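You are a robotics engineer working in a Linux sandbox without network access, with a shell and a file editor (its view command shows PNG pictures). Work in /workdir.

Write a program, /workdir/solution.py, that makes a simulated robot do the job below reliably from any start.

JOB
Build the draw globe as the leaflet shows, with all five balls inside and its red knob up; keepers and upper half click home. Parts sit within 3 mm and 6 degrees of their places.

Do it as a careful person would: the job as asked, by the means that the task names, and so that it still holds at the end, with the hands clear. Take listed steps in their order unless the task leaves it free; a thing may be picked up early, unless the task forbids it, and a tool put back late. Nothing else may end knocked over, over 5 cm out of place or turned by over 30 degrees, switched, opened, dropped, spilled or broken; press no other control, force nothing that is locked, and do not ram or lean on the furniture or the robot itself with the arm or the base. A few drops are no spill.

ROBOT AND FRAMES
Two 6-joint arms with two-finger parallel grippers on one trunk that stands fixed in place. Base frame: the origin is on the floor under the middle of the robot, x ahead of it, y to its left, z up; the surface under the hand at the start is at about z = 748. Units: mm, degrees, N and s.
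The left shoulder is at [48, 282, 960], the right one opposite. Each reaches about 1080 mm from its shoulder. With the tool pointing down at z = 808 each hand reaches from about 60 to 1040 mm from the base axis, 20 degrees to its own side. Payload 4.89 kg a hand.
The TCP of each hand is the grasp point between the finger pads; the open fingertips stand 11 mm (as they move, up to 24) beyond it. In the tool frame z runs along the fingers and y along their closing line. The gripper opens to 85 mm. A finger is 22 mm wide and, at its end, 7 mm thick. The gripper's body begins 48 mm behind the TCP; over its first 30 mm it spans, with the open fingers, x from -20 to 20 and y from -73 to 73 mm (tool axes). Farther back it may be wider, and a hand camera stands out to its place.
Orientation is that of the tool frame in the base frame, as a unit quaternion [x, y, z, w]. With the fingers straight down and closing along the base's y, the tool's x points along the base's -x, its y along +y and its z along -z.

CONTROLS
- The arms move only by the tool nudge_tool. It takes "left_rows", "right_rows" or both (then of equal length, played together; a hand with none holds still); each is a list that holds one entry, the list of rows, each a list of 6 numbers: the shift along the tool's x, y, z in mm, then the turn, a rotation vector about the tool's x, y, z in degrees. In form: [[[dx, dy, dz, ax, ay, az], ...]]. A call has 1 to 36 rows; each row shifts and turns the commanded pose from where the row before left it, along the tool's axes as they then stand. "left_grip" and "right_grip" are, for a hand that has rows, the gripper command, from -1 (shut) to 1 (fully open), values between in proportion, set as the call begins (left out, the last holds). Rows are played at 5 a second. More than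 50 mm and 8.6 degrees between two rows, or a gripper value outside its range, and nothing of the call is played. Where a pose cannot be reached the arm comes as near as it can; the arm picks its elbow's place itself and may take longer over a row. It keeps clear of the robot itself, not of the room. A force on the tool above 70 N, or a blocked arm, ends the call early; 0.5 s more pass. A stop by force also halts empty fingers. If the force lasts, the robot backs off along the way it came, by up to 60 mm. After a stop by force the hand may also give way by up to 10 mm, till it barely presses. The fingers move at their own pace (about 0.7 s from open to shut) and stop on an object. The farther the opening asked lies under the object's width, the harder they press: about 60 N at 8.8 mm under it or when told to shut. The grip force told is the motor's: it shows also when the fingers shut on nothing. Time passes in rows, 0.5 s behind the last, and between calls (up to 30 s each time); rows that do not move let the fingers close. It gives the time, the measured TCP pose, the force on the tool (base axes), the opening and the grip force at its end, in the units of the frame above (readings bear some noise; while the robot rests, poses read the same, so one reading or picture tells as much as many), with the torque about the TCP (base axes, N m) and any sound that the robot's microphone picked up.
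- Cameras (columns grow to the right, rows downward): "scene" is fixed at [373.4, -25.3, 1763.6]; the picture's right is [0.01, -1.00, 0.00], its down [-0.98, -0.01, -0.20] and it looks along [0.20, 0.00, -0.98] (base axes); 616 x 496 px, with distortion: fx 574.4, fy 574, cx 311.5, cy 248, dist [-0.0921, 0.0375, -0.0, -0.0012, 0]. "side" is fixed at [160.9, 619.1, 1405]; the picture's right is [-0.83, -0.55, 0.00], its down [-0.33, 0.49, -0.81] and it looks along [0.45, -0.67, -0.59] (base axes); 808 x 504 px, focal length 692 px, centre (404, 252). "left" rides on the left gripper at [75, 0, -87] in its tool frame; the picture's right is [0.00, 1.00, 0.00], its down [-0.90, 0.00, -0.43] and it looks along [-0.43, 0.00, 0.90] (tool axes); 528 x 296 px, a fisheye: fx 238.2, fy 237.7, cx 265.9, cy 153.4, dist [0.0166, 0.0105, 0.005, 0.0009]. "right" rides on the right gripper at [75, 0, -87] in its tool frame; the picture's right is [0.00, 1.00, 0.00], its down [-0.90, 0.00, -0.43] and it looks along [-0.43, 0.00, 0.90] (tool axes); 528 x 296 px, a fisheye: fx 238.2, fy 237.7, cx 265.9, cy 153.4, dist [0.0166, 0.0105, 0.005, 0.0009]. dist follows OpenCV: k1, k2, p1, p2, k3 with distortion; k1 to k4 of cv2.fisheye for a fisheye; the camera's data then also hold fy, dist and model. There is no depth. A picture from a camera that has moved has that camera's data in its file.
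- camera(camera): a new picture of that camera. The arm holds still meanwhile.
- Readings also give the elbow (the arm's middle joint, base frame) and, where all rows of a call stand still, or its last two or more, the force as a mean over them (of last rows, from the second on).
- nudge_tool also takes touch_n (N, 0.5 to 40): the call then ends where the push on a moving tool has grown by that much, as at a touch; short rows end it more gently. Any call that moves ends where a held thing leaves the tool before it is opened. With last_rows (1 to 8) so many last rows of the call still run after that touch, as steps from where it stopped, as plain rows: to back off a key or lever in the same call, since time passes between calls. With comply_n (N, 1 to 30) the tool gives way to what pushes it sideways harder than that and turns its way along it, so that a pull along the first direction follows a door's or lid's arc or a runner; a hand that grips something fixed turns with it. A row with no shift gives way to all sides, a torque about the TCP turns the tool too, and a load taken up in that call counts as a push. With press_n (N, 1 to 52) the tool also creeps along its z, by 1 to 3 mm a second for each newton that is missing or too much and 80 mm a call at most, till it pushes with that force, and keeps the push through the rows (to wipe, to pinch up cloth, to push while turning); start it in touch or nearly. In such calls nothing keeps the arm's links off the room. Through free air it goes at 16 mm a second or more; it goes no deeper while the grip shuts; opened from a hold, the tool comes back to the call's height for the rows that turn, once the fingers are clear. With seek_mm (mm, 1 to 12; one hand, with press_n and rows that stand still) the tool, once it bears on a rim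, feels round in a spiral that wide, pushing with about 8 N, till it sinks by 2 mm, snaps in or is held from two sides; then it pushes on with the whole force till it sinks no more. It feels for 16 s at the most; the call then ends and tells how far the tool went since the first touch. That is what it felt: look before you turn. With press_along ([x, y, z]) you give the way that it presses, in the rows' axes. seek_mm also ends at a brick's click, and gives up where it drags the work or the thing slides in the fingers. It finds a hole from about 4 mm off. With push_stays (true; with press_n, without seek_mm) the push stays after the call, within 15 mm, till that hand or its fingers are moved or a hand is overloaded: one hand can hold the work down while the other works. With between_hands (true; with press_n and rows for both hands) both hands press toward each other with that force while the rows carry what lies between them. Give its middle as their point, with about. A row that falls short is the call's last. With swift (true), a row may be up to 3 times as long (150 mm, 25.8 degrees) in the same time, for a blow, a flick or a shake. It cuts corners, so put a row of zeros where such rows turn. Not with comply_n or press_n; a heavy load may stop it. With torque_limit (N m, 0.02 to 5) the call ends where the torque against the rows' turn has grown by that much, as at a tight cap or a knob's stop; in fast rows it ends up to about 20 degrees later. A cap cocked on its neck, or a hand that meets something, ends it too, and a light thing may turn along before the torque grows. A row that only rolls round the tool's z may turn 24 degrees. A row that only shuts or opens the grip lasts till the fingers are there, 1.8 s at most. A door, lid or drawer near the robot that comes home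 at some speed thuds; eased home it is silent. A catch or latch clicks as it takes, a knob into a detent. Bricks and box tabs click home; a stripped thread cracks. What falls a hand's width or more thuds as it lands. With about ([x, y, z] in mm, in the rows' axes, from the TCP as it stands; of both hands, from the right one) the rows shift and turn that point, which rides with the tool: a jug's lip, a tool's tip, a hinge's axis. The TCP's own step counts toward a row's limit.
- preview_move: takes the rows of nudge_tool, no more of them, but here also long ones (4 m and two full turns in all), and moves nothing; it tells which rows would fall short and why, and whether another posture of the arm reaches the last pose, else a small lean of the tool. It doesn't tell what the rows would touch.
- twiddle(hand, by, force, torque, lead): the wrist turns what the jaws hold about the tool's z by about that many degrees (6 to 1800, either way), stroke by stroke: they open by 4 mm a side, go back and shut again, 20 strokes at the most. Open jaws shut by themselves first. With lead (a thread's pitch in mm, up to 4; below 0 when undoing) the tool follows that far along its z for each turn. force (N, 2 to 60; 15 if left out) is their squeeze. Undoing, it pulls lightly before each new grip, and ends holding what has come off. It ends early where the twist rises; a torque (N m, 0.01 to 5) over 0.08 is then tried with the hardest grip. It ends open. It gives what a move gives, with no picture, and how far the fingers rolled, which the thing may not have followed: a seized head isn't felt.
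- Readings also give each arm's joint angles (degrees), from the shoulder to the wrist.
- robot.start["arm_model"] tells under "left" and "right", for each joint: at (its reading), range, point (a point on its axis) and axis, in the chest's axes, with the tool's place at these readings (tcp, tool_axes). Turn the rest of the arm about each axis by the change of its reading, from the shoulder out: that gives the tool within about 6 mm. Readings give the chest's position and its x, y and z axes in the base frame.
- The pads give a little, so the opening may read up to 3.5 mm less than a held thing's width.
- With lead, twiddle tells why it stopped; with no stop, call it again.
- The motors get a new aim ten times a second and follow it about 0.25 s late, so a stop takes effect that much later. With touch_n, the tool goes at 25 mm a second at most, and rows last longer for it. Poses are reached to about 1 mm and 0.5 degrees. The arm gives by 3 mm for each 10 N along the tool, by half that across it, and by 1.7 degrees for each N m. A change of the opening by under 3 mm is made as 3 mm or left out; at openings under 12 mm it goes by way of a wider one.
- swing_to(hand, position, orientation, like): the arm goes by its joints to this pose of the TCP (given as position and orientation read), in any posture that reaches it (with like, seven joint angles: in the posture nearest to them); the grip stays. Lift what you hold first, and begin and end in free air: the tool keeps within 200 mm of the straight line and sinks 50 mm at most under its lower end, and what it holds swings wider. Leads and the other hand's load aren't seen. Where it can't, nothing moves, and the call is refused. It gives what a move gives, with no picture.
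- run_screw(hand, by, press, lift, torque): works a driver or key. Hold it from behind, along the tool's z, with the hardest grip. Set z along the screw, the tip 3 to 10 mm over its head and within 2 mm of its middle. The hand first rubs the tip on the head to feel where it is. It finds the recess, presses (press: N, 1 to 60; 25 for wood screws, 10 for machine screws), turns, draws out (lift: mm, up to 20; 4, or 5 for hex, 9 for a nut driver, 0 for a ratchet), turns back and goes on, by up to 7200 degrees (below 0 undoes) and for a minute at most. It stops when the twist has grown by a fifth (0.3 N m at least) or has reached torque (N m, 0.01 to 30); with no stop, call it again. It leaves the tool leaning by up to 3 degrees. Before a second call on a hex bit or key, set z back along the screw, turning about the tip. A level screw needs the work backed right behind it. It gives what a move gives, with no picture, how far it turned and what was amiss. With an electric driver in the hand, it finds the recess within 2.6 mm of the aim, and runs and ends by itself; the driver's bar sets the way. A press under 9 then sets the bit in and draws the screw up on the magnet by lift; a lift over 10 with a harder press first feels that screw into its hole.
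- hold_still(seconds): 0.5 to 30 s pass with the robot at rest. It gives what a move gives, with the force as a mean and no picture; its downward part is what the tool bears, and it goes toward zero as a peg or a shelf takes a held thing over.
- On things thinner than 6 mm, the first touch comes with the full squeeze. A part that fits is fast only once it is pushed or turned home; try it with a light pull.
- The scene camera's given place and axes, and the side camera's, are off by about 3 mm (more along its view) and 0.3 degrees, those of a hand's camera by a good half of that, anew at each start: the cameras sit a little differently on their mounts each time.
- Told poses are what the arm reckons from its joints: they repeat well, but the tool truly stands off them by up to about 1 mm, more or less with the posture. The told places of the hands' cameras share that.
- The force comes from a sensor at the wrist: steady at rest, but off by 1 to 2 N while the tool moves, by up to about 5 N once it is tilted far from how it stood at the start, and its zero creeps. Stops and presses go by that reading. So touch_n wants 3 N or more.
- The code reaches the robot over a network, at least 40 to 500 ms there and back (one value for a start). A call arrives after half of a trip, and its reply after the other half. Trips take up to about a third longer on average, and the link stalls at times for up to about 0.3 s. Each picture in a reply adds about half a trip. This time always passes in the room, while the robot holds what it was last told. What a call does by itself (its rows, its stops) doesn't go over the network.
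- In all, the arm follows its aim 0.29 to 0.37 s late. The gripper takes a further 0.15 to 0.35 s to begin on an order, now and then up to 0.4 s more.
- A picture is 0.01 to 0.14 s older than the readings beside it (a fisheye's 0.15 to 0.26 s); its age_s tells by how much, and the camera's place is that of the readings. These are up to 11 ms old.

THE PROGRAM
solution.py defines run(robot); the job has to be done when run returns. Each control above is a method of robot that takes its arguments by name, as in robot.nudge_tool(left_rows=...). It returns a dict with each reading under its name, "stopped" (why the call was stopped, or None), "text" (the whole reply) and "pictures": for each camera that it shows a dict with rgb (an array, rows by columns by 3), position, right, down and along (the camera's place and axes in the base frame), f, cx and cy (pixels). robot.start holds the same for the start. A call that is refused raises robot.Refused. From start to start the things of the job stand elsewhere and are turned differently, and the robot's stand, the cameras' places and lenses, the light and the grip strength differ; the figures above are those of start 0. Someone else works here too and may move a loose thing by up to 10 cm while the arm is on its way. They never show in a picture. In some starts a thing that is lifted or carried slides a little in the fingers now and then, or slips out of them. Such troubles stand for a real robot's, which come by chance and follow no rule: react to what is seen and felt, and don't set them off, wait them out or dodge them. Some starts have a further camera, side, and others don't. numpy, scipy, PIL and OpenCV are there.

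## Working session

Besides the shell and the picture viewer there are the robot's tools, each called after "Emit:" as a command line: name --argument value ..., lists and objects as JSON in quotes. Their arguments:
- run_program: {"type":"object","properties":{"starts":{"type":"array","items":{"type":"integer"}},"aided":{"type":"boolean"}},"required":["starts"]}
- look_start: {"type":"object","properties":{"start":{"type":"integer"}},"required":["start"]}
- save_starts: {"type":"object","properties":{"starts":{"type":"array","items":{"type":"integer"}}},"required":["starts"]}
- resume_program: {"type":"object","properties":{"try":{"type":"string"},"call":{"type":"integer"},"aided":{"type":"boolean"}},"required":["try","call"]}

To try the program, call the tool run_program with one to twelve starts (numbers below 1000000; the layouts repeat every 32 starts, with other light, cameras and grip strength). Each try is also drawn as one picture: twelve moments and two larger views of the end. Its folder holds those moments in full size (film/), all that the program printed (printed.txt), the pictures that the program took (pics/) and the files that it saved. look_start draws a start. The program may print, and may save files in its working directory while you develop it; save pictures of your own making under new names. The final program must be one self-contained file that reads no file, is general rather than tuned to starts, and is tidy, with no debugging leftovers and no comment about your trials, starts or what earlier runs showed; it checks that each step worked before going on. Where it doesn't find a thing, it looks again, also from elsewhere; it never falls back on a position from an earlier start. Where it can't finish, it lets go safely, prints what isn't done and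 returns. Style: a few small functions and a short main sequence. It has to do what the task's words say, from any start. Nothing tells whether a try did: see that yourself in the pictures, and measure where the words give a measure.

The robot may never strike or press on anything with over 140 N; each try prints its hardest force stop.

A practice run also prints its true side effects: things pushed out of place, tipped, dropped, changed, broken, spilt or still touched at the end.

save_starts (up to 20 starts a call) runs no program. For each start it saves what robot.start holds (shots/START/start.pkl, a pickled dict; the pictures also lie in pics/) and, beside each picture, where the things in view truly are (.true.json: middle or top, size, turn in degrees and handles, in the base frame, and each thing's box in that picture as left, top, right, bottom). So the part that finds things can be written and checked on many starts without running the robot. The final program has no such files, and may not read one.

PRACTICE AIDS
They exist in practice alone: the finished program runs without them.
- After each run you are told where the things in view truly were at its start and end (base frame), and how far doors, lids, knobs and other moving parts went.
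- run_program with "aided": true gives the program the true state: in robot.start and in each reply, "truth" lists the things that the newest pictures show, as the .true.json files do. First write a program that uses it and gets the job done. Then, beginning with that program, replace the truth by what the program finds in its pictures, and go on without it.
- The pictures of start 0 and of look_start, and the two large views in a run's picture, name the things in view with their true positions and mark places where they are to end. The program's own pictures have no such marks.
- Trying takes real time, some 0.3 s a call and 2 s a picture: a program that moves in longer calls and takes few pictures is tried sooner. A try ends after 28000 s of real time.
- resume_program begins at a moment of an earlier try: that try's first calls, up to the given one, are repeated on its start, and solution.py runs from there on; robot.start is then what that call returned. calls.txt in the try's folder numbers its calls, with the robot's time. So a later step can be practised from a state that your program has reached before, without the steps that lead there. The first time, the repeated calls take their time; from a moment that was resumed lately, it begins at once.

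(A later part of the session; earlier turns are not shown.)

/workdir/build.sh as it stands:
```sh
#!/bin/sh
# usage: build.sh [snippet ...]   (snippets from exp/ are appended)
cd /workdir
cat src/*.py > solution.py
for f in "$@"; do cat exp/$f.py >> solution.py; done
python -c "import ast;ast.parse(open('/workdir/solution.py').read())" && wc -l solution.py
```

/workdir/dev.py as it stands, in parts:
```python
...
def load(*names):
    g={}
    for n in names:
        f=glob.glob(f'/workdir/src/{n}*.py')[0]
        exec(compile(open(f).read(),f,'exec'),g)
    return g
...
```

View /workdir/v/a.png

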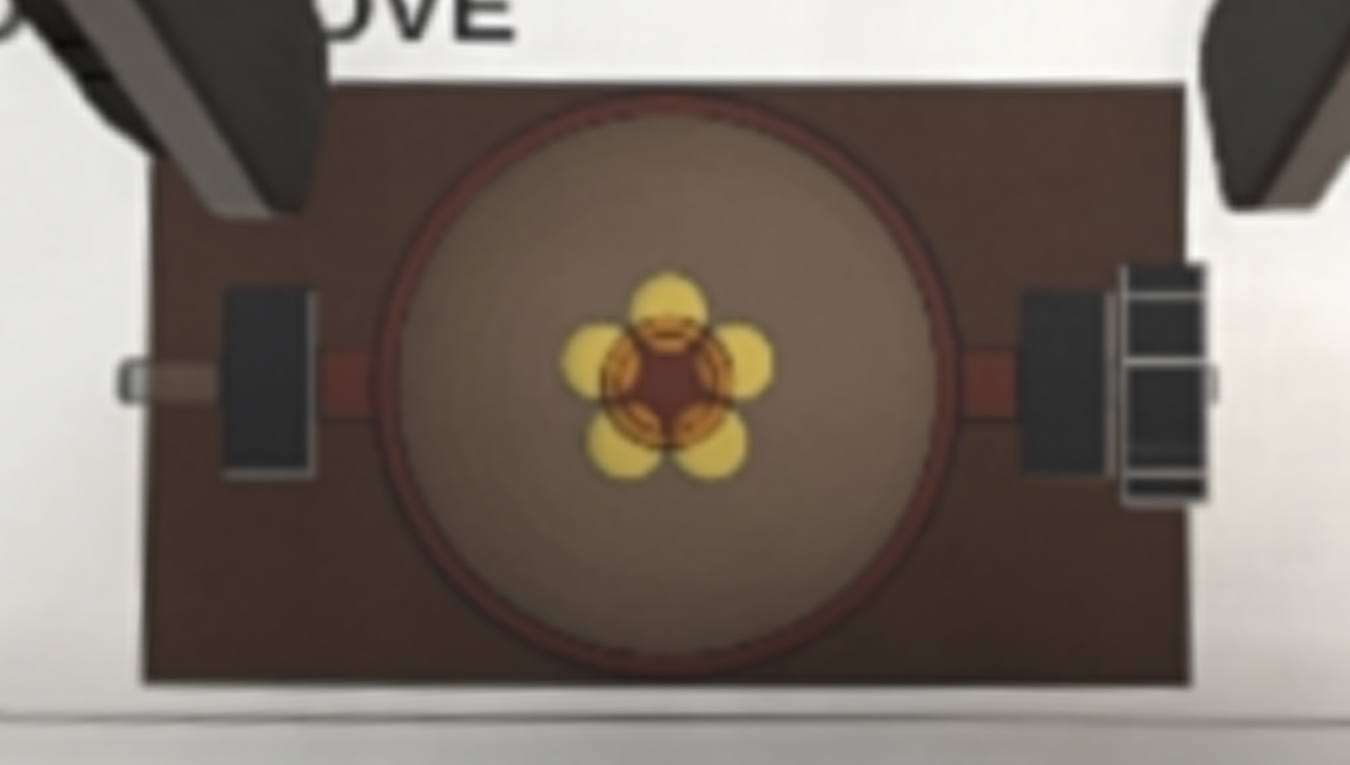

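```bash
cd /workdir; cat src/h_steps.py; cat exp/log.py; cat sl.sh sm.sh tr.py; cat resume.txt
```

```text
# ------------------------------------------------------------------ handling a part

DROP = 6  # a tilted fingertip may touch the ground while the part is still this far above it


def resting_places(cell, part, rest):
    """Poses in which the part could be laid down so turned, the most open ones first."""
    things = cell.things(part) + cell.finished_globe
    drop = carry(rest, part.shape.points)[:, 2].min()
    spots = carry(cell.bench.pose, np.mgrid[-150:101:10, -330:331:10, 0:9:8].reshape(3, -1).T)
    spots = spots[np.abs(distance(cell.supports, spots)) < 0.5]
    openness = np.min([distance(things, spots + height * Z, True) / height for height in (30, 70, 120)], 0)
    openness -= length(spots - part.middle) / 3000
    while openness.max() > 0.3:
        spot = spots[np.argmax(openness)]
        openness[length(spots - spot) < 35] = 0
        for spin in spins(Z, 360 if part.kind is BALLS else 45):
            points = carry(pose(spot - drop * Z) @ spin @ rest, part.shape.points)
            feet = points[points[:, 2] < spot[2] + 0.5]
            if distance(things, feet - Z).max() < 0 and distance(things, points + 8 * Z, True).min() > 7:
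                yield pose(spot - drop * Z) @ spin @ rest


def choose_grasp(arms, parts, seats, entry, things):
    """The first good grasp on one of the parts, nearer arm first, or else the best there is."""
    grasps = []
    for arm, part in sorted(itertools.product(arms, parts), key=lambda pair: -pair[0].side * pair[1].middle[1]):
        grasps.append(best_grasp(arm, part, seats, entry, [thing for thing in things if thing is not part]))
        if grasps[-1].cost < GOOD:
            break
    return min(grasps, key=lambda grasp: grasp.cost)


def choose_lift(arms, part, things):
    """The best grasp for just lifting the part."""
    return choose_grasp(arms, [part], [pose(160 * Z) @ part.pose], Z, things)


def cheaper(grasp, other):
    """The other grasp if it is clearly the better one."""
    return other if other.cost < grasp.cost - 2 else grasp


def choose_stopover(cell, direct, seats, entry):
    """A grasp that lays the part down for a second one to take it on to its seat, if both are then
    clearly better than the direct grasp."""
    part, best, things = direct.part, direct, cell.things(direct.part)
    for rest in *part.kind.rests[::-1], pose(turn=turn_of(part.pose)):
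        least = choose_grasp(cell.arms, [part], pose(part.middle + 200 * Z) @ spins(Z, 45) @ rest, Z, things).cost
        for place in itertools.islice(resting_places(cell, part, rest), 160):
            if best.cost <= max(FAIR, least + 2):
                break
            second = choose_grasp(cell.arms, [Part(part.kind, place)], seats, entry, things)
            if cheaper(best, second) is second:
                first = choose_grasp(cell.arms, [part], [pose(DROP * Z) @ place], Z, things)
                best = cheaper(best, first._replace(cost=max(first.cost, second.cost)))
    return best


def open_places(cell, part):
    """Some poses on open ground for the part, turned as it is."""
    return list(itertools.islice(resting_places(cell, part, pose(turn=turn_of(part.pose))), 32))


def choose_seat(cell, arm, seats, entry):
    """The seat that is best to reach with the part as the hand holds it."""
    seats = arm.load.kind.all_ways(seats)
    cost, index = best_seat(arm, seats @ inv(arm.hold), arm.gap, entry, cell.things(arm.load))
    if cost >= HOPELESS:
        raise Trouble('there is no room to put it down as it is held')
    return seats[index]


def clear_of(arm, part, tool, gap, way):
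    """The tool pose drawn back by the step `way`, and on till the fingers are well clear of the part."""
    tools = [pose(way + more * unit(way)) @ tool for more in range(0, 120, 10)]
    return tools[np.argmax(np.r_[arm.risk(tools[:-1], [part], gap) < 0.03, True])]


def reach_for(cell, grasp):
    """Brings the open fingers over the part and takes a last picture of it."""
    _, arm, part, grip, width, way, _ = grasp
    if grasp.cost >= HOPELESS:
        raise Trouble('there is no room to grasp it')
    part.snags.append(part.pose @ grip)
    cell.make_way(arm)
    arm.set_gap(width + PLAY)
    cell.go(arm, clear_of(arm, part, part.pose @ grip, width + PLAY, way))
    return arm.look()


def close_on(grasp, tool):
    _, arm, part, _, width, way, _ = grasp
    clear = clear_of(arm, part, tool, width + PLAY, way)
    arm.move(clear, settle=0)
    arm.move(tool, 8, touch_n=6)
    if arrived := length((arm.tool - tool)[:3, 3]) < 3:
        arm.set_gap(0)
    if not -4 < arm.gap - width < 2.5:
        arm.set_gap(width + PLAY)
        arm.move(clear, touch_n=15)
        raise Trouble('the fingers did not close on it as planned' if arrived else 'the fingers met something')
    part.snags.clear()


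def pick_up(cell, grasp, views):
    _, arm, part, grip, *_ = grasp
    views, others = views + [reach_for(cell, grasp)], cell.things(part)
    refine([part], views, others, part.kind.slack)
    part.settle(cell.supports)
    if not still_there(part, views[-1], others):
        raise Trouble('it was moved')
    close_on(grasp, part.pose @ grip)
    view = arm.look()
    error = inv(view.tool) @ part.pose @ grip
    part.pose = view.tool @ pose(error[:3, 3] * (1, 0, 1), turn_of(error) * Y) @ inv(grip)
    if part.kind is WHEELS:
        read_roll(part, views + [view])
    arm.load, arm.hold, arm.grasp_view = part, inv(view.tool) @ part.pose, view
    arm.shift(grasp.way)


def hover(arm, seat, entry):
    """The tool pose from which the held part is moved onto the seat."""
    return pose((STANDOFF + SLIDE * entry[2]) * entry) @ seat @ inv(arm.hold)


def shortfall(arm, seat, entry):
    return (arm.load.pose - seat)[:3, 3] @ entry


def lower_onto(arm, seat, entry, beyond):
    """Moves the held part in till it touches; tells whether it did."""
    arm.move(hover(arm, seat, entry), settle=0)
    return not arm.move(pose(-beyond * entry) @ seat @ inv(arm.hold), 4, touch_n=5)


def let_go(arm, part):
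    arm.load, gap = None, arm.gap + PLAY
    arm.set_gap(gap)
    arm.move(clear_of(arm, part, arm.tool, gap, upward(arm.tool)), 10, touch_n=10)


def lay_down(cell, arm, seat):
    cell.go(arm, hover(arm, seat, Z))
    lower_onto(arm, seat, Z, DROP + 4)
    arm.load.laid_at = arm.load.middle
    let_go(arm, arm.load)


@contextlib.contextmanager
def fingertips_on(cell, arm, part, aside=0):
    """Sets the shut fingertips on top of the part, and lifts them off again afterwards."""
    points = carry(part.pose, part.shape.points)
    height = points[:, 2].max()
    top = np.append(points[points[:, 2] > height - 2.5, :2].mean(0), height)
    touches = np.array([spin @ pose(offset * X) for spin in spins(Z, 30) for offset in (0, -8, 8)])
    tools = hand_down(top + aside + fingertip(0) * Z) @ touches
    costs = arm.strain(tools) + 10 * arm.risk(tools, cell.things(part), 0) + length(touches[:, :3, 3]) / 2
    if costs.min() >= HOPELESS:
        raise Trouble('there is no room to touch it')
    arm.set_gap(0)
    cell.go(arm, pose(15 * Z) @ tools[np.argmin(costs)])
    arm.shift(-18 * Z, 2, touch_n=4)
    yield
    arm.shift(25 * Z)
    arm.set_gap(40)


def choose_drag(cell, arm, part):
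    """The short way along the ground that best frees a hemmed-in part, and what grasping it would
    cost then."""
    things, best = cell.things(part), (HOPELESS, None)
    points = carry(pose(Z) @ part.pose, part.shape.points)
    for reach, spin in itertools.product((0.3, 0.55, 0.8, 1.05), spins(Z, 45)):
        way = reach * part.kind.size * (cell.bench.pose @ spin)[:3, 0]
        room = distance(things, points + np.linspace(0, way, 5)[:, None], True).min(1)
        if best[0] > GOOD / 2 and room.min() >= min(0, room[0]):
            cost = choose_lift([arm], Part(part.kind, pose(way) @ part.pose), things).cost
            best = min(best, (cost, way), key=lambda choice: choice[0])
    return best


def drag(cell, arm, part, way):
    """Draws a part along under the fingertips; a ball rolls, and so goes half as far as they do."""
    stroke = 2 * way if part.kind is BALLS else way
    with fingertips_on(cell, arm, part, (way - stroke) / 2):
        arm.press(5, -Z)
        arm.shift(stroke, 2, touch_n=20)
    part.pose = pose(way) @ part.pose


def fetch(cell, parts, seats, entry):
    """Picks up the handiest part and gives the grasp; or, where no good grasp leads to a seat, only
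    brings the part to a better place."""
    _, arm, part, *_ = choose_grasp(cell.arms, parts, seats, entry, cell.things())
    views = inspect(cell, arm, part)
    shift, angle = cell.misfit(part)
    if length(shift) < 6 and angle < 10 and part.kind not in CLICKING:
        part.fitted = True
        check_globe(cell, arm)
        return None
    grasp = direct = choose_grasp(cell.arms, [part], seats, entry, cell.things())
    if direct.cost > FAIR:
        lift = choose_lift(cell.arms, part, cell.things()).cost
        cost, way = choose_drag(cell, arm, part) if lift > FAIR else (lift, None)
        if cost < lift - 3:
            with contextlib.suppress(Trouble):
                return drag(cell, arm, part, way)
        grasp = choose_stopover(cell, direct, seats, entry)
        just_laid = length(part.middle - part.laid_at) < 15
        if grasp.cost > (HOPELESS - 2 if just_laid else max(FAIR, lift + 2)):
            grasp = cheaper(grasp, choose_grasp(cell.arms, [part], open_places(cell, part), Z, cell.things()))
    pick_up(cell, grasp, views if grasp.arm is arm else inspect(cell, grasp.arm, part))
    return grasp if grasp is direct else lay_down(cell, grasp.arm, grasp.seat)


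def recover(cell):
    """Sets down, turned as it is, what a hand still holds, and brings low hands up clear."""
    for arm in cell.arms:
        if arm.load:
            arm.shift(SLIDE * Z, touch_n=15)
            lay_down(cell, arm, choose_seat(cell, arm, open_places(cell, arm.load), Z))
        elif arm.tool[2, 3] < TABLE_HEIGHT + 130 or arm.squeezing:
            arm.set_gap(min(85, arm.gap + PLAY * arm.squeezing))
            arm.shift(1.5 * upward(arm.tool), touch_n=15)


# ================================================================== DEV ONLY: logging and resuming
import os, pickle, sys, time, json, traceback
np.set_printoptions(precision=1, suppress=True, linewidth=200, floatmode='fixed')
NAME = {'base': 'draw globe base', 'upright': 'forked upright', 'keeper': 'axle keeper', 'hand wheel': 'hand wheel', 'ball': 'number ball', 'lower half': 'lower globe half', 'upper half': 'upper globe half'}
class D: calls = 0; t = 0; truth = []; cell = None; last = None; t0 = time.time(); views = []
def LOG(*a):
    with open('log.txt', 'a') as f: print(f'[{D.calls} {D.t:.0f}s]', *a, file=f)
class Proxy:
    def __init__(s, r): s._r = r; s.start = r.start; s.Refused = r.Refused
    def __getattr__(s, n):
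        def call(**k):
            out = getattr(s._r, n)(**k); D.calls += 1; D.t = out.get('t', D.t)
            if n == 'camera':
                D.truth = out.get('truth') or []
                D.last = out['pictures'][k['camera']]
            if out.get('stopped') or out.get('heard'): LOG('   ', n, 'stopped:', str(out.get('stopped')).split('; the comm')[0][:130], '| heard:', out.get('heard'))
            return out
        return call
def terr(p):
    T = [t for t in D.truth if t['name'] == NAME.get(p.kind.name)]
    if not T: return ''
    t = min(T, key=lambda t: length(t['centre'] - p.middle)); tilt = np.degrees(np.arccos(p.pose[2, 2].clip(-1, 1)))
    top = carry(p.pose, p.shape.points); c = (top.min(0) + top.max(0)) / 2
    return f"err{c - t['centre']} tilt {tilt:.0f}/{t.get('tilt')} yaw {np.degrees(np.arctan2(p.pose[1,0],p.pose[0,0])):.0f}/{t.get('yaw')}"
def state(cell):
    return dict(bench=cell.bench and cell.bench.pose, around=[t.pose for t in cell.around], parts=[(p.kind.name, p.pose, p.fitted) for p in cell.parts],
                arms=[(a.mount, a.offset, a.bias, a.tool) for a in cell.arms])
def restore(cell, d):
    K = {k.name: k for k in [*PLACES, BASES]}
    cell.bench = Part(BENCHES, d['bench']); cell.bench.doubt = 1; cell.table.pose = d['bench']
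    cell.around = [Thing(SHIRTS,d['around'][0],2),Thing(OTHER_KIT,d['around'][0],3),Thing(OTHER_TRAY,d['around'][0]),Thing(LEAFLET,d['around'][-1],4)]
    cell.parts = [Part(K[n], w) for n, w, f in d['parts']]; cell.base = cell.parts[0]
    for p, (n, w, f) in zip(cell.parts, d['parts']): p.fitted, p.doubt = f, 1 if f else p.doubt
    for a, (m, o, b, t) in zip(cell.arms, d['arms']): a.mount, a.offset, a.bias, a.tool = m, o, b, t
def wrap(name, after=None, before=None, owner=None):
    f = getattr(owner, name) if owner else globals()[name]
    def g(*a, **k):
        b = before(*a, **k) if before else None
        out = f(*a, **k)
        if after: after(out, b, *a, **k)
        return out
    setattr(owner, name, g) if owner else globals().__setitem__(name, g)
def _fit(cell, kind):
    os.makedirs('st', exist_ok=True); pickle.dump(state(cell), open(f'st/{D.calls}.pkl', 'wb')); LOG(f'== {kind.name} (real {time.time()-D.t0:.0f}s cpu {time.process_time():.0f}s)')
def _look(v, b, arm):
    os.makedirs('st', exist_ok=True)
    pickle.dump((arm.name, D.last, arm.gap, state(D.cell), arm.load and D.cell.parts.index(arm.load), D.truth), open(f'st/v{D.calls}.pkl', 'wb')); v.n = D.calls
def _like(out, b, part, views, others):
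    who = sys._getframe(2).f_code.co_name
    if who not in ('find', 'still_there') and not (who == 'inspect' and not out < SURE): LOG(f'    like {who} {part.kind.name} {out:.2f}', terr(part))
tl = lambda T: np.degrees(np.arccos(-T[2, 2].clip(-1, 1)))
def _pick(cell, g, views): g.grip is None or LOG(f'  pick {g.arm.name} cost {g.cost:.1f} tilt {tl(g.part.pose@g.grip):.0f}/{tl(g.seat@g.grip):.0f} w {g.width} at', (inv(cell.bench.pose) @ g.part.pose)[:3, 3], 'up', g.part.pose[2, :3])
def delta(a, b): e = inv(a) @ b; return np.r_[e[:3, 3], turn_of(e)]
class Trouble(Exception):
    def __init__(s, m): super().__init__(m); os.makedirs('st', exist_ok=True); pickle.dump(state(D.cell), open(f'st/t{D.calls}.pkl', 'wb')); LOG('!! TROUBLE', m, 'in', [f.name for f in traceback.extract_stack()[-5:-1]])
wrap('fit_one', before=_fit); wrap('look', _look, owner=Arm); wrap('likeness', _like)
wrap('pick_up', lambda o, b, c, g, v: LOG(f'  held gap {g.arm.gap:.1f}'), _pick)
wrap('choose_stopover', lambda o, b, c, g, *a: LOG(f'    cheaper {g.cost:.1f} {o.cost:.1f}'))
wrap('choose_drag', lambda o, *a: LOG('    roll', o))
wrap('lower_onto', lambda o, b, arm, seat, entry, *a: LOG(f'    short {shortfall(arm, seat, entry):.1f} F', np.array(arm.reading[arm.name+'_contact_force'])))
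wrap('sighted', lambda o, b, cell, view, seat: LOG(f'    sighted {edge_share(cell.globe, [view], cell.things()):.2f}', (o - seat)[:3, 3], terr(view.arm.load) if view.arm.load else ''))
wrap('still_there', lambda o, b, p, v, th: LOG(f'    there {o} {p.kind.name} edge {edge_share([p], [v], th, .5):.2f}', terr(p)))
wrap('press', lambda o, b, arm, f, *a, **k: LOG(f'    press {f} moved', arm.tool[:3, 3] - b, 'clicked', arm.clicked), lambda arm, *a, **k: arm.tool[:3, 3].copy(), owner=Arm)
wrap('take_stock', lambda o, b, cell, *v: LOG('  stock', *[f'{p.kind.name[:3]}{(inv(cell.bench.pose) @ p.pose)[:3, 3].round().astype(int)}' for p in cell.parts]))
wrap('find_base', lambda o, b, cell, v: LOG('  calib', *[np.r_[delta(CAMERA_MOUNT, a.mount), a.offset] for a in cell.arms], terr(cell.base)))
wrap('check_globe', lambda o, b, cell, *a: LOG('    globe', *[f'{p.kind.name[:3]}{cell.misfit(p)[0][:2]}' for p in cell.globe[1:]], 'base moved', delta(b, cell.base.pose)[[0, 1, 5]]), lambda cell, *a: cell.base.pose)
wrap('lead', before=lambda cell, p, sh: LOG('== lead', p.kind.name, delta(p.pose, sh[0] @ p.pose)))
wrap('slide_in', lambda o, *a: o or LOG('    NOT IN'))
_init, _run, _prepare = Cell.__init__, run, prepare
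def _cell(s, robot): _init(s, robot); D.cell = s
Cell.__init__ = _cell
def prepare(cell):
    if cell.arms[0].robot.start.get('pictures') and cell.arms[0].robot.start['t'] < 1: return _prepare(cell)
    folder, call = open('/workdir/resume.txt').read().split(); D.calls = int(call)
    restore(cell, pickle.load(open(f'/workdir/runs/{folder}/st/{call}.pkl', 'rb')))
    for a in cell.arms: a.tool = a.measured
    return True
def run(robot):
    try: _run(Proxy(robot))
    except Exception: LOG(traceback.format_exc()); raise
    import resource; LOG(f'END real {time.time()-D.t0:.0f}s cpu {time.process_time():.0f}s rss {resource.getrusage(0).ru_maxrss>>10}')
#!/bin/bash
# sl.sh RUN from to : short log between calls
awk -v a=${2:-0} -v b=${3:-99999} '{n=substr($1,2)+0; if ($1 !~ /^\[/) n=last; last=n; if (n>=a && n<=b) print}' $(ls -d /workdir/runs/$1* | head -1)/log.txt | sed -E 's/ [0-9]+s\]/]/; s/nudge_tool stopped: stopped in row [0-9]+ \((left|right) hand\): the force on the tool changed by as much as was asked/touch/; s/ \| heard: None//; s/nudge_tool stopped: None//; s/  +/ /g; s/\[ /[/g' | cut -c1-${W:-170}
#!/bin/bash
# sm.sh RUNPREFIX : one line of events and the final misfits per start
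for d in /workdir/runs/$1*; do echo "${d##*start}: $(grep -E 'TROUBLE|NOT IN|== lead|  roll|cheaper|Error' $d/log.txt | sed -E 's/ [0-9]+s\]/]/; s/ in \[.*//; s/ +/ /g; s/!! TROUBLE //; s/np.float64//' | cut -c1-60 | uniq -f1 | tr '\n' ';') $(grep END $d/log.txt | sed 's/.*END//')"; done
"""tr.py RUN call... : logged truth in the base's frame"""
import pickle,sys,glob,numpy as np
np.set_printoptions(precision=1,suppress=True,linewidth=200)
f=sorted(glob.glob(f'/workdir/runs/{sys.argv[1]}*'))[0]; C=sorted(int(x.split('/v')[-1][:-4]) for x in glob.glob(f+'/st/v*.pkl'))
B=None
for n in C:
    T=pickle.load(open(f'{f}/st/v{n}.pkl','rb'))[5]
    B=([t for t in T if t['name']=='draw globe base'] or [B])[0]
    if str(n) not in sys.argv[2:] and not(n==C[-1] and len(sys.argv)==2): continue
    a=np.radians(B['yaw']); R=np.array([[np.cos(a),np.sin(a),0],[-np.sin(a),np.cos(a),0],[0,0,1]]); o=np.array([*B['centre'][:2],740])
    print(n,'base',B['centre'],B['yaw'],*[f"{t['name'].split()[-1 if 'half' not in t['name'] else 0][:3]}{R@(t['centre']-o)}t{t.get('tilt')}" for t in T if t is not B and np.hypot(*(t['centre']-o)[:2])<110])
026_start98 419
```

```bash
cd /workdir && for s in 031_start1017 031_start1021 032_start1034; do echo $s; cat runs/$s/printed.txt; wc -l runs/$s/calls.txt; done; grep -n "def read_roll" -A28 src/*.py; grep -n "def choose_seat" -A22 src/*.py
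```

```text
031_start1017
keeper: it slipped out of the fingers
keeper: it slid in the fingers
hand wheel: it does not go in
The draw globe is built.
526 runs/031_start1017/calls.txt
031_start1021
keeper: it was moved
ball: it was moved
The draw globe is built.
476 runs/031_start1021/calls.txt
032_start1034
hand wheel: it does not go in
The draw globe is built.
436 runs/032_start1034/calls.txt
src/c_vision.py:259:def read_roll(wheel, views):
src/c_vision.py-260-    """Turns the wheel about its axis to match its square insert, trusting near, head-on views most."""
src/c_vision.py-261-    grid = np.stack(np.meshgrid(*2 * [np.arange(-12, 12.1, 0.4)]), -1)
src/c_vision.py-262-    total = 0
src/c_vision.py-263-    for view in views:
src/c_vision.py-264-        eye = carry(inv(wheel.pose), view.camera[:3, 3])
src/c_vision.py-265-        face = carry(wheel.pose, np.insert(grid, 0, 8.4 * np.sign(eye[0]), -1))
src/c_vision.py-266-        face = cv2.remap(view.rgb[..., 0], view.project(face).astype(np.float32), None, cv2.INTER_CUBIC)
src/c_vision.py-267-        down, across = np.gradient(face)
src/c_vision.py-268-        slopes = (across + 1j * down)[(length(grid) > 5.5) & (length(grid) < 12)] + 1e-9
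src/c_vision.py-269-        total += (eye[0] / (eye @ eye)) ** 4 * (slopes ** 4 / np.abs(slopes) ** 2).sum() / (np.abs(slopes) ** 2).sum()
src/c_vision.py-270-    wheel.pose = wheel.pose @ turned(X, np.degrees(np.angle(total)) / 4)
src/h_steps.py:67:def choose_seat(cell, arm, seats, entry):
src/h_steps.py-68-    """The seat that is best to reach with the part as the hand holds it."""
src/h_steps.py-69-    seats = arm.load.kind.all_ways(seats)
src/h_steps.py-70-    cost, index = best_seat(arm, seats @ inv(arm.hold), arm.gap, entry, cell.things(arm.load))
src/h_steps.py-71-    if cost >= HOPELESS:
src/h_steps.py-72-        raise Trouble('there is no room to put it down as it is held')
src/h_steps.py-73-    return seats[index]
src/h_steps.py-74-
src/h_steps.py-75-
src/h_steps.py-76-def clear_of(arm, part, tool, gap, way):
src/h_steps.py-77-    """The tool pose drawn back by the step `way`, and on till the fingers are well clear of the part."""
src/h_steps.py-78-    tools = [pose(way + more * unit(way)) @ tool for more in range(0, 120, 10)]
src/h_steps.py-79-    return tools[np.argmax(np.r_[arm.risk(tools[:-1], [part], gap) < 0.03, True])]
src/h_steps.py-80-
src/h_steps.py-81-
src/h_steps.py-82-def reach_for(cell, grasp):
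src/h_steps.py-83-    """Brings the open fingers over the part and takes a last picture of it."""
src/h_steps.py-84-    _, arm, part, grip, width, way, _ = grasp
src/h_steps.py-85-    if grasp.cost >= HOPELESS:
src/h_steps.py-86-        raise Trouble('there is no room to grasp it')
src/h_steps.py-87-    part.snags.append(part.pose @ grip)
src/h_steps.py-88-    cell.make_way(arm)
src/h_steps.py-89-    arm.set_gap(width + PLAY)
```

```bash
cd /workdir && ./build.sh log
```

```text
1826 solution.py
```

Emit:
run_program --starts '[1017,1021,1032,1034]' --aided true

```text
start 1017: the program ran to its end; ended at 1304 s after 485 calls; force stops 0; side effects: none; picture: runs/034_start1017/film.png
truly, at the start (base frame, mm): draw globe base middle [691.0, -28.0, 752.0], turned -91.0 degrees; forked upright middle [619.0, 133.0, 807.0], turned -81.0 degrees; forked upright middle [614.0, 226.0, 807.0], turned 152.0 degrees; lower globe half middle [755.0, 188.0, 779.0], turned -90.0 degrees; number ball middle [636.0, -173.0, 755.0], turned 116.0 degrees; number ball middle [592.0, -197.0, 755.0], turned 66.0 degrees; number ball middle [493.0, -143.0, 747.0], turned -24.0 degrees; number ball middle [573.0, 122.0, 755.0], turned -128.0 degrees; number ball middle [747.0, -350.0, 747.0], turned -10.0 degrees; hand wheel middle [571.0, -97.0, 761.0], turned 121.0 degrees; axle keeper middle [598.0, 45.0, 748.0], turned 105.0 degrees; axle keeper middle [531.0, 243.0, 756.0], turned 174.0 degrees; upper globe half middle [760.0, -245.0, 785.0], turned -90.0 degrees; thumb nut middle [560.0, -430.0, 756.0], turned -90.0 degrees; drip catcher middle [630.0, -430.0, 761.0], turned -90.0 degrees; batter funnel middle [755.0, -465.0, 800.0], turned -90.0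 degrees
truly, at the end (base frame, mm): draw globe base middle [685.0, -48.0, 752.0], turned -90.0 degrees; forked upright middle [685.0, -121.0, 805.0], turned -90.0 degrees; forked upright middle [685.0, 25.0, 805.0], turned 90.0 degrees; lower globe half middle [686.0, -46.0, 825.0], turned 90.0 degrees; number ball middle [674.0, -39.0, 813.0], turned 126.0 degrees; number ball middle [700.0, -47.0, 813.0], turned 79.0 degrees; number ball middle [686.0, -47.0, 819.0], turned -29.0 degrees; number ball middle [691.0, -34.0, 813.0], turned -121.0 degrees; number ball middle [673.0, -54.0, 814.0], turned -150.0 degrees; hand wheel middle [685.0, -138.0, 850.0], turned 90.0 degrees; axle keeper middle [685.0, -121.0, 867.0], turned 90.0 degrees; axle keeper middle [685.0, 26.0, 867.0], turned 87.0 degrees; upper globe half middle [685.0, -46.0, 888.0], turned -68.0 degrees; thumb nut middle [560.0, -505.0, 756.0], turned -90.0 degrees; folded blue t-shirt middle [657.0, 464.0, 791.0], turned -88.0 degrees; thumb nut middle [560.0, -430.0, 756.0], turned -90.0 degrees
lower half: it slipped out of the fingers
lower half: it slipped out of the fingers
ball: it slipped out of the fingers
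The draw globe is built.

start 1021: the program ran to its end; ended at 1150 s after 470 calls; force stops 0; side effects: none; picture: runs/034_start1021/film.png
truly, at the start (base frame, mm): draw globe base middle [723.0, 35.0, 752.0], turned 8.0 degrees; forked upright middle [588.0, 122.0, 799.0], turned 106.0 degrees; forked upright middle [539.0, 354.0, 799.0], turned -113.0 degrees; lower globe half middle [755.0, 238.0, 779.0], turned -90.0 degrees; number ball middle [514.0, -51.0, 747.0], turned -49.0 degrees; number ball middle [491.0, 82.0, 747.0], turned 179.0 degrees; number ball middle [547.0, -36.0, 747.0], turned 70.0 degrees; number ball middle [532.0, -285.0, 747.0], turned 149.0 degrees; number ball middle [807.0, -56.0, 747.0], turned 92.0 degrees; hand wheel middle [515.0, 153.0, 761.0], turned 19.0 degrees; axle keeper middle [501.0, 205.0, 748.0], turned 85.0 degrees; axle keeper middle [693.0, 365.0, 748.0], turned -87.0 degrees; upper globe half middle [715.0, -177.0, 785.0], turned -75.0 degrees; thumb nut middle [560.0, -380.0, 756.0], turned -90.0 degrees; drip catcher middle [630.0, -380.0, 761.0], turned -90.0 degrees; batter funnel middle [755.0, -415.0, 800.0], turned -90.0 degrees
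truly, at the end (base frame, mm): draw globe base middle [706.0, 32.0, 752.0], turned 8.0 degrees; forked upright middle [778.0, 43.0, 805.0], turned 9.0 degrees; forked upright middle [633.0, 21.0, 805.0], turned -172.0 degrees; lower globe half middle [704.0, 32.0, 825.0], turned -172.0 degrees; number ball middle [691.0, 35.0, 813.0], turned -54.0 degrees; number ball middle [702.0, 45.0, 813.0], turned -136.0 degrees; number ball middle [717.0, 43.0, 815.0], turned -105.0 degrees; number ball middle [709.0, 30.0, 813.0], turned 63.0 degrees; number ball middle [698.0, 20.0, 813.0], turned 135.0 degrees; hand wheel middle [794.0, 45.0, 850.0], turned 10.0 degrees; axle keeper middle [778.0, 43.0, 867.0], turned -171.0 degrees; axle keeper middle [633.0, 21.0, 867.0], turned -171.0 degrees; upper globe half middle [704.0, 31.0, 888.0], turned -91.0 degrees; folded blue t-shirt middle [656.0, 508.0, 791.0], turned -90.0 degrees; bridge bar middle [560.0, -625.0, 754.0], turned -90.0 degrees; thumb nut middle [560.0, -455.0, 756.0], turned -90.0 degrees
The draw globe is built.

start 1032: the program ran to its end; ended at 1091 s after 412 calls; force stops 0; side effects: none; picture: runs/034_start1032/film.png
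truly, at the start (base frame, mm): draw globe base middle [690.0, 30.0, 752.0], turned -90.0 degrees; forked upright middle [654.0, 187.0, 807.0], turned 34.0 degrees; forked upright middle [594.0, 105.0, 799.0], turned 130.0 degrees; lower globe half middle [755.0, 238.0, 779.0], turned -90.0 degrees; number ball middle [588.0, -62.0, 747.0], turned -112.0 degrees; number ball middle [539.0, 113.0, 747.0], turned 35.0 degrees; number ball middle [497.0, -295.0, 747.0], turned 155.0 degrees; number ball middle [806.0, -16.0, 747.0], turned 38.0 degrees; number ball middle [506.0, -252.0, 747.0], turned 122.0 degrees; hand wheel middle [803.0, -49.0, 761.0], turned 87.0 degrees; axle keeper middle [507.0, -36.0, 748.0], turned 47.0 degrees; axle keeper middle [556.0, -73.0, 750.0], turned 62.0 degrees; upper globe half middle [720.0, -210.0, 785.0], turned 129.0 degrees; thumb nut middle [560.0, -380.0, 756.0], turned -90.0 degrees; drip catcher middle [630.0, -380.0, 761.0], turned -90.0 degrees; folded blue t-shirt middle [656.0, 508.0, 791.0], turned -90.0 degrees
truly, at the end (base frame, mm): draw globe base middle [690.0, 30.0, 752.0], turned -90.0 degrees; forked upright middle [690.0, 103.0, 805.0], turned 90.0 degrees; forked upright middle [690.0, -43.0, 805.0], turned 90.0 degrees; lower globe half middle [690.0, 31.0, 825.0], turned -90.0 degrees; number ball middle [702.0, 38.0, 813.0], turned -134.0 degrees; number ball middle [679.0, 33.0, 813.0], turned -8.0 degrees; number ball middle [686.0, 19.0, 813.0], turned 137.0 degrees; number ball middle [689.0, 44.0, 813.0], turned -20.0 degrees; number ball middle [700.0, 23.0, 813.0], turned 177.0 degrees; hand wheel middle [690.0, -61.0, 850.0], turned 90.0 degrees; axle keeper middle [690.0, -43.0, 867.0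], turned -90.0 degrees; axle keeper middle [690.0, 103.0, 867.0], turned 90.0 degrees; upper globe half middle [690.0, 31.0, 888.0], turned 170.0 degrees; folded blue t-shirt middle [656.0, 508.0, 791.0], turned -90.0 degrees; bridge bar middle [560.0, -625.0, 754.0], turned -90.0 degrees; thumb nut middle [560.0, -455.0, 756.0], turned -90.0 degrees
The draw globe is built.

start 1034: the program ran to its end; ended at 1095 s after 432 calls; force stops 0; side effects: none; picture: runs/034_start1034/film.png
truly, at the start (base frame, mm): draw globe base middle [708.0, -41.0, 752.0], turned 2.0 degrees; forked upright middle [594.0, 81.0, 807.0], turned -8.0 degrees; forked upright middle [570.0, 12.0, 799.0], turned -169.0 degrees; lower globe half middle [755.0, 138.0, 779.0], turned -90.0 degrees; number ball middle [847.0, -325.0, 747.0], turned 176.0 degrees; number ball middle [517.0, -332.0, 747.0], turned 140.0 degrees; number ball middle [532.0, -198.0, 755.0], turned 159.0 degrees; number ball middle [509.0, -239.0, 747.0], turned 63.0 degrees; number ball middle [618.0, -138.0, 747.0], turned 12.0 degrees; hand wheel middle [558.0, -143.0, 761.0], turned -19.0 degrees; axle keeper middle [519.0, 5.0, 748.0], turned 55.0 degrees; axle keeper middle [589.0, 245.0, 748.0], turned 41.0 degrees; upper globe half middle [728.0, -205.0, 785.0], turned -164.0 degrees; drip catcher middle [630.0, -480.0, 761.0], turned -90.0 degrees; thumb nut middle [560.0, -480.0, 756.0], turned -90.0 degrees; batter funnel middle [755.0, -515.0, 800.0], turned -90.0 degrees
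truly, at the end (base frame, mm): draw globe base middle [708.0, -42.0, 752.0], turned 2.0 degrees; forked upright middle [635.0, -45.0, 805.0], turned 2.0 degrees; forked upright middle [780.0, -39.0, 805.0], turned -178.0 degrees; lower globe half middle [707.0, -44.0, 825.0], turned 2.0 degrees; number ball middle [693.0, -45.0, 813.0], turned -62.0 degrees; number ball middle [702.0, -32.0, 812.0], turned -179.0 degrees; number ball middle [708.0, -47.0, 813.0], turned -178.0 degrees; number ball middle [722.0, -44.0, 814.0], turned 69.0 degrees; number ball middle [701.0, -40.0, 825.0], turned 11.0 degrees; hand wheel middle [800.0, -38.0, 850.0], turned 2.0 degrees; axle keeper middle [635.0, -45.0, 867.0], turned -178.0 degrees; axle keeper middle [781.0, -39.0, 867.0], turned -177.0 degrees; upper globe half middle [707.0, -40.0, 887.0], turned 179.0 degrees; thumb nut middle [560.0, -555.0, 756.0], turned -90.0 degrees; thumb nut middle [560.0, -480.0, 756.0], turned -90.0 degrees; folded blue t-shirt middle [656.0, 408.0, 791.0], turned -90.0 degrees
Not done: keeper 6 mm and 1 degrees off its place
```

```bash
cd /workdir && cp final_v2.py solution.py && ./sm.sh 034 && for s in 1017 1021 1032 1034; do echo "--- $s"; ./sl.sh 034_start$s | awk '/== hand wheel/{p=1} /== ball/{p=0} p' | grep -v "like " | cut -c1-190; done
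```

```text
1017: [106] it slipped out of the fingers;[176] == lead lower half [ 1.4 -0.9 0.0 -2.2 0.0 -0.0];[232] cheaper 22.0 10.7;[317] it slipped out of the fingers;  real 1435s cpu 335s rss 387
1021: [121] cheaper 18.3 7.9;[175] cheaper 22.0 9.9;[243] NOT IN;[261] == lead lower half [ 2.5 0.4 0.0 -0.3 -0.0 -0.0];[276] == lead lower half [ 1.3 0.0 0.0 0.4 -0.0 0.0];[454] == lead hand wheel [-8.3 0.1 0.0 -0.0 -0.0 0.0];  real 1210s cpu 234s rss 397
1032: [148] cheaper 22.0 9.6;[380] == lead upper half [ 1.5 -0.3 0.0 -1.4 -0.0 -0.0];[396] == lead hand wheel [-8.2 -0.0 -0.1 -0.0 0.0 0.0];  real 1162s cpu 251s rss 382
1034: [154] cheaper 22.0 7.6;[388] == lead hand wheel [-7.1 -0.0 0.0 -0.0 -0.0 -0.0];[402] == lead upper half [ 1.8 0.0 -0.0 0.1 0.0 -0.0];[417] == lead hand wheel [-8.2 -0.0 0.1 0.0 -0.0 0.0];  real 1142s cpu 240s rss 388
--- 1017
[274] == hand wheel (real 947s cpu 254s)
[281] pick right cost 0.4 tilt 1/0 w 43 at [-119.0 -76.7 21.6] up [0.0 1.0 0.0]
[284] there True hand wheel edge 0.62 err[-0.4 -2.3 0.6] tilt 90/0 yaw -59/121.0
[289] held gap 42.4
[291] sighted 0.40 [0.5 -0.5 -0.3] err[-0.0 -2.7 0.2] tilt 90/0 yaw -90/90.0
[293] short -6.0 F [-0.3 -3.5 0.5]
[295] touch
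[302] globe low[-1.6 0.5] upr[0.3 0.4] upr[-0.4 0.4] han[-0.2 1.3] kee[1.1 1.2] kee[-0.2 0.3] base moved [0.2 0.1 -0.1]
--- 1021
[222] == hand wheel (real 645s cpu 137s)
[228] pick left cost 0.4 tilt 4/1 w 43 at [-174.3 123.1 21.6] up [-0.0 1.0 -0.1]
[231] there True hand wheel edge 0.67 err[1.5 0.3 0.6] tilt 94/0 yaw -161/19.0
[236] held gap 42.9
[238] sighted 0.55 [0.3 -0.1 -0.5] err[1.9 1.3 0.3] tilt 89/1 yaw -171/8.0
[240] short -6.0 F [3.1 0.2 -0.8]
[243] NOT IN
[248] globe low[-4.7 -0.4] upr[-1.7 0.1] upr[1.3 -0.3] kee[-4.1 -0.2] kee[2.9 0.2] base moved [-13.5 0.2 -0.1]
[250] sighted 0.45 [0.6 -0.1 -0.1] err[1.5 0.4 0.2] tilt 90/0 yaw -172/8.0
[252] short -6.0 F [3.5 0.4 1.7]
[254] touch
[261] globe low[-2.5 -0.4] upr[-0.4 0.2] upr[0.3 -0.3] han[0.3 -1.0] kee[-1.1 -0.1] kee[1.3 -0.8] base moved [-4.7 0.0 0.0]
[261] == lead lower half [2.5 0.4 0.0 -0.3 -0.0 -0.0]
[264] sighted 0.67 [-0.2 0.1 -0.3] 
[276] globe low[-1.3 -0.1] upr[-0.1 0.7] upr[0.0 -0.1] han[0.9 0.7] kee[0.0 -0.0] kee[1.0 -0.1] base moved [0.0 -0.2 0.0]
[276] == lead lower half [1.3 0.0 0.0 0.4 -0.0 0.0]
[279] sighted 0.65 [-0.1 0.2 -0.2] 
[291] globe low[-1.5 -0.3] upr[-0.2 0.3] upr[0.1 -0.1] han[0.2 -0.3] kee[0.0 0.0] kee[0.9 0.4] base moved [0.1 -0.1 -0.0]
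--- 1032
[190] == hand wheel (real 651s cpu 168s)
[197] pick right cost 1.1 tilt 0/0 w 43 at [112.4 -77.6 21.6] up [-0.0 1.0 0.0]
[200] there True hand wheel edge 0.62 err[-2.8 0.7 0.6] tilt 90/0 yaw 87/87.0
[205] held gap 42.4
[207] sighted 0.49 [-0.7 0.6 0.5] err[-2.5 0.3 0.4] tilt 90/0 yaw 90/90.0
[209] short -6.0 F [-1.1 -1.3 0.3]
[211] touch
[218] globe low[-0.9 0.5] upr[-0.8 -0.3] upr[0.1 0.2] han[0.9 0.3] kee[-0.1 0.0] kee[-0.1 0.1] base moved [-0.1 -0.6 0.0]
--- 1034
[201] == hand wheel (real 617s cpu 147s)
[208] pick right cost 0.4 tilt 3/0 w 43 at [-134.5 -73.2 21.6] up [0.0 1.0 -0.1]
[211] there True hand wheel edge 0.64 err[-0.9 -2.2 0.6] tilt 90/0 yaw -19/-19.0
[216] held gap 42.4
[218] sighted 0.49 [0.2 0.2 -0.5] err[-0.7 -1.9 0.2] tilt 90/1 yaw 2/1.0
[220] short -6.0 F [1.6 -0.3 3.0]
[222] touch
[229] globe low[-1.9 -0.4] upr[0.5 -0.1] upr[-0.4 -0.1] han[0.5 -0.6] kee[-0.5 0.1] kee[1.3 -0.4] base moved [-0.6 -0.2 -0.1]
```

```bash
cd /workdir && cat > tw.py <<'EOF'
"""tw.py RUN : measured (log) against true misfits at each look at the globe"""
import pickle,sys,glob,re,numpy as np
f=sorted(glob.glob(f'/workdir/runs/{sys.argv[1]}*'))[0]; first=int(sys.argv[2]) if len(sys.argv)>2 else 0
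for line in open(f+'/log.txt'):
    m=re.match(r'\[(\d+) \d+s\]\s+(globe|== lead|press)(.*)',line)
    if not m or int(m[1])<first: continue
    if m[2]!='globe': print('   ',m[1],m[2],re.sub(r' +',' ',m[3])[:70]); continue
    n=int(m[1]); T={}
    for k in (n-4,n-3,n-2,n-1,n):
        try: d=pickle.load(open(f'{f}/st/v{k}.pkl','rb'))
        except FileNotFoundError: continue
        for t in d[5]: T[t['name'],round(t['centre'][0]/20),round(t['centre'][1]/20)]=t
    T=list(T.values()); B=[t for t in T if t['name']=='draw globe base'][0]
    a=np.radians(B['yaw']); R=np.array([[np.cos(a),np.sin(a),0],[-np.sin(a),np.cos(a),0],[0,0,1]]); o=np.array([*B['centre'][:2],740])
    s=' '.join(f"{t['name'].split()[-1 if 'half' not in t['name'] else 0][:3]}({p[0]:.1f},{p[1]:.1f})t{t.get('tilt'):.0f}" for t in sorted(T,key=lambda t:t['name']) if (p:=R@(t['centre']-o))[2]>70 and abs(p[0])<110 and abs(p[1])<20 and 'ball' not in t['name'])
    print(n,'M',re.sub(r'upr\[.*?\] ','',re.sub(r' +',' ',m[3]).replace('[ ','[')).split('base')[0],'| T',s)
EOF
for s in 1021:240 1032:200 1034:220; do echo "--- $s"; python tw.py 034_start${s%:*} ${s#*:}; done
```

```text
--- 1021:240
248 M  low[-4.7 -0.4] kee[-4.1 -0.2] kee[2.9 0.2]  | T kee(76.7,-0.7)t2 kee(-76.9,-1.3)t2 low(-4.1,-0.4)t1
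261 M  low[-2.5 -0.4] han[0.3 -1.0] kee[-1.1 -0.1] kee[1.3 -0.8]  | T kee(72.7,-0.1)t0 kee(-74.8,-0.6)t1 whe(90.8,-0.6)t0 low(-3.1,-0.6)t0
    261 == lead  lower half [ 2.5 0.4 0.0 -0.3 -0.0 -0.0]
276 M  low[-1.3 -0.1] han[0.9 0.7] kee[0.0 -0.0] kee[1.0 -0.1]  | T kee(72.8,0.9)t0 kee(-73.8,-0.7)t0 whe(91.1,1.3)t1 low(-2.1,-0.7)t1
    276 == lead  lower half [ 1.3 0.0 0.0 0.4 -0.0 0.0]
291 M  low[-1.5 -0.3] han[0.2 -0.3] kee[0.0 0.0] kee[0.9 0.4]  | T kee(72.8,0.9)t0 kee(-73.8,-0.7)t0 whe(90.9,0.3)t0 low(-2.1,-0.7)t0
    447 press  25 moved [-0.1 0.5 -0.7] clicked False
    448 press  40 moved [ 0.3 0.0 -1.2] clicked True
454 M  low[1.2 -0.3] han[2.3 0.5] kee[0.2 0.7] kee[1.5 -0.3] upp[0.7 0.8]  | T kee(72.8,0.9)t0 kee(-72.8,-0.9)t0 whe(93.1,1.1)t3 low(-0.1,-1.0)t3 upp(0.3,2.0)t3
    454 == lead  hand wheel [-8.3 0.1 0.0 -0.0 -0.0 0.0]
469 M  low[-0.9 0.3] han[-1.2 0.2] kee[0.1 0.1] kee[-0.2 -0.3] upp[-1.3 -0.1]  | T kee(72.8,0.9)t0 kee(-73.8,-0.7)t0 whe(89.0,0.6)t0 low(-2.0,0.3)t0 upp(-2.1,-0.7)t0
--- 1032:200
218 M  low[-0.9 0.5] han[0.9 0.3] kee[-0.1 0.0] kee[-0.1 0.1]  | T kee(73.0,-0.0)t0 kee(-73.0,0.0)t0 whe(92.0,-0.0)t0 low(-1.0,0.0)t0
    373 press  25 moved [ 0.7 0.4 -0.6] clicked False
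    374 press  40 moved [ 0.5 -0.1 -1.3] clicked True
380 M  low[-1.5 0.8] han[0.9 0.5] kee[-0.4 0.2] kee[0.5 0.5] upp[-1.5 -0.0]  | T kee(73.0,-0.0)t0 kee(-73.0,0.0)t0 whe(92.0,-0.0)t2 low(-2.0,1.0)t2 upp(-2.0,-1.0)t2
    380 == lead  upper half [ 1.5 -0.3 0.0 -1.4 -0.0 -0.0]
396 M  low[-0.1 0.8] han[2.2 0.2] kee[-0.2 0.8] kee[0.7 -0.2] upp[0.1 0.0]  | T kee(73.0,-0.0)t0 kee(-73.0,0.0)t0 whe(93.0,-0.0)t1 low(0.0,0.0)t1 upp(-0.0,-1.0)t1
    396 == lead  hand wheel [-8.2 -0.0 -0.1 -0.0 0.0 0.0]
411 M  low[-1.3 0.5] han[0.3 0.4] kee[-0.1 0.1] kee[0.5 0.1] upp[-1.3 0.2]  | T kee(73.0,-0.0)t0 kee(-73.0,0.0)t0 whe(91.0,-0.0)t0 low(-1.0,0.0)t0 upp(-1.0,0.0)t0
--- 1034:220
229 M  low[-1.9 -0.4] han[0.5 -0.6] kee[-0.5 0.1] kee[1.3 -0.4]  | T kee(-74.1,-0.4)t0 kee(73.1,0.5)t0 whe(91.0,-0.2)t1 low(-2.0,0.1)t1
    382 press  25 moved [ 0.5 0.9 -1.6] clicked True
388 M  low[-1.0 -0.4] han[1.1 -0.2] kee[-0.2 0.2] kee[0.9 -0.1] upp[-1.0 0.8]  | T kee(-73.1,-0.5)t0 kee(73.1,0.5)t0 whe(92.1,0.8)t3 low(-1.0,-1.0)t3 upp(-0.9,2.0)t3
    388 == lead  hand wheel [-7.1 -0.0 0.0 -0.0 -0.0 -0.0]
402 M  low[-1.5 -0.1] han[0.8 -0.1] kee[-0.3 0.3] kee[-0.7 -0.2] upp[-1.8 0.0]  | T kee(-73.1,-0.5)t0 kee(73.1,0.5)t0 whe(92.1,0.8)t0 low(-2.0,0.1)t0 upp(-2.0,0.1)t0
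    402 == lead  upper half [ 1.8 0.0 -0.0 0.1 0.0 -0.0]
417 M  low[0.1 -0.5] han[2.2 -0.2] kee[-0.1 0.3] kee[0.7 -0.1] upp[-0.1 0.6]  | T kee(-73.1,-0.5)t0 kee(73.1,0.5)t0 whe(93.1,0.8)t3 low(-0.0,-1.0)t3 upp(0.1,2.0)t3
    417 == lead  hand wheel [-8.2 -0.0 0.1 0.0 -0.0 0.0]
431 M  low[-1.0 -0.9] han[1.1 -0.5] kee[-0.3 0.1] kee[-6.0 -0.4] upp[-1.4 0.6]  | T kee(-73.1,-0.5)t0 kee(73.1,0.5)t0 whe(92.1,0.8)t3 low(-1.1,-2.0)t3 upp(-0.9,2.0)t3
```

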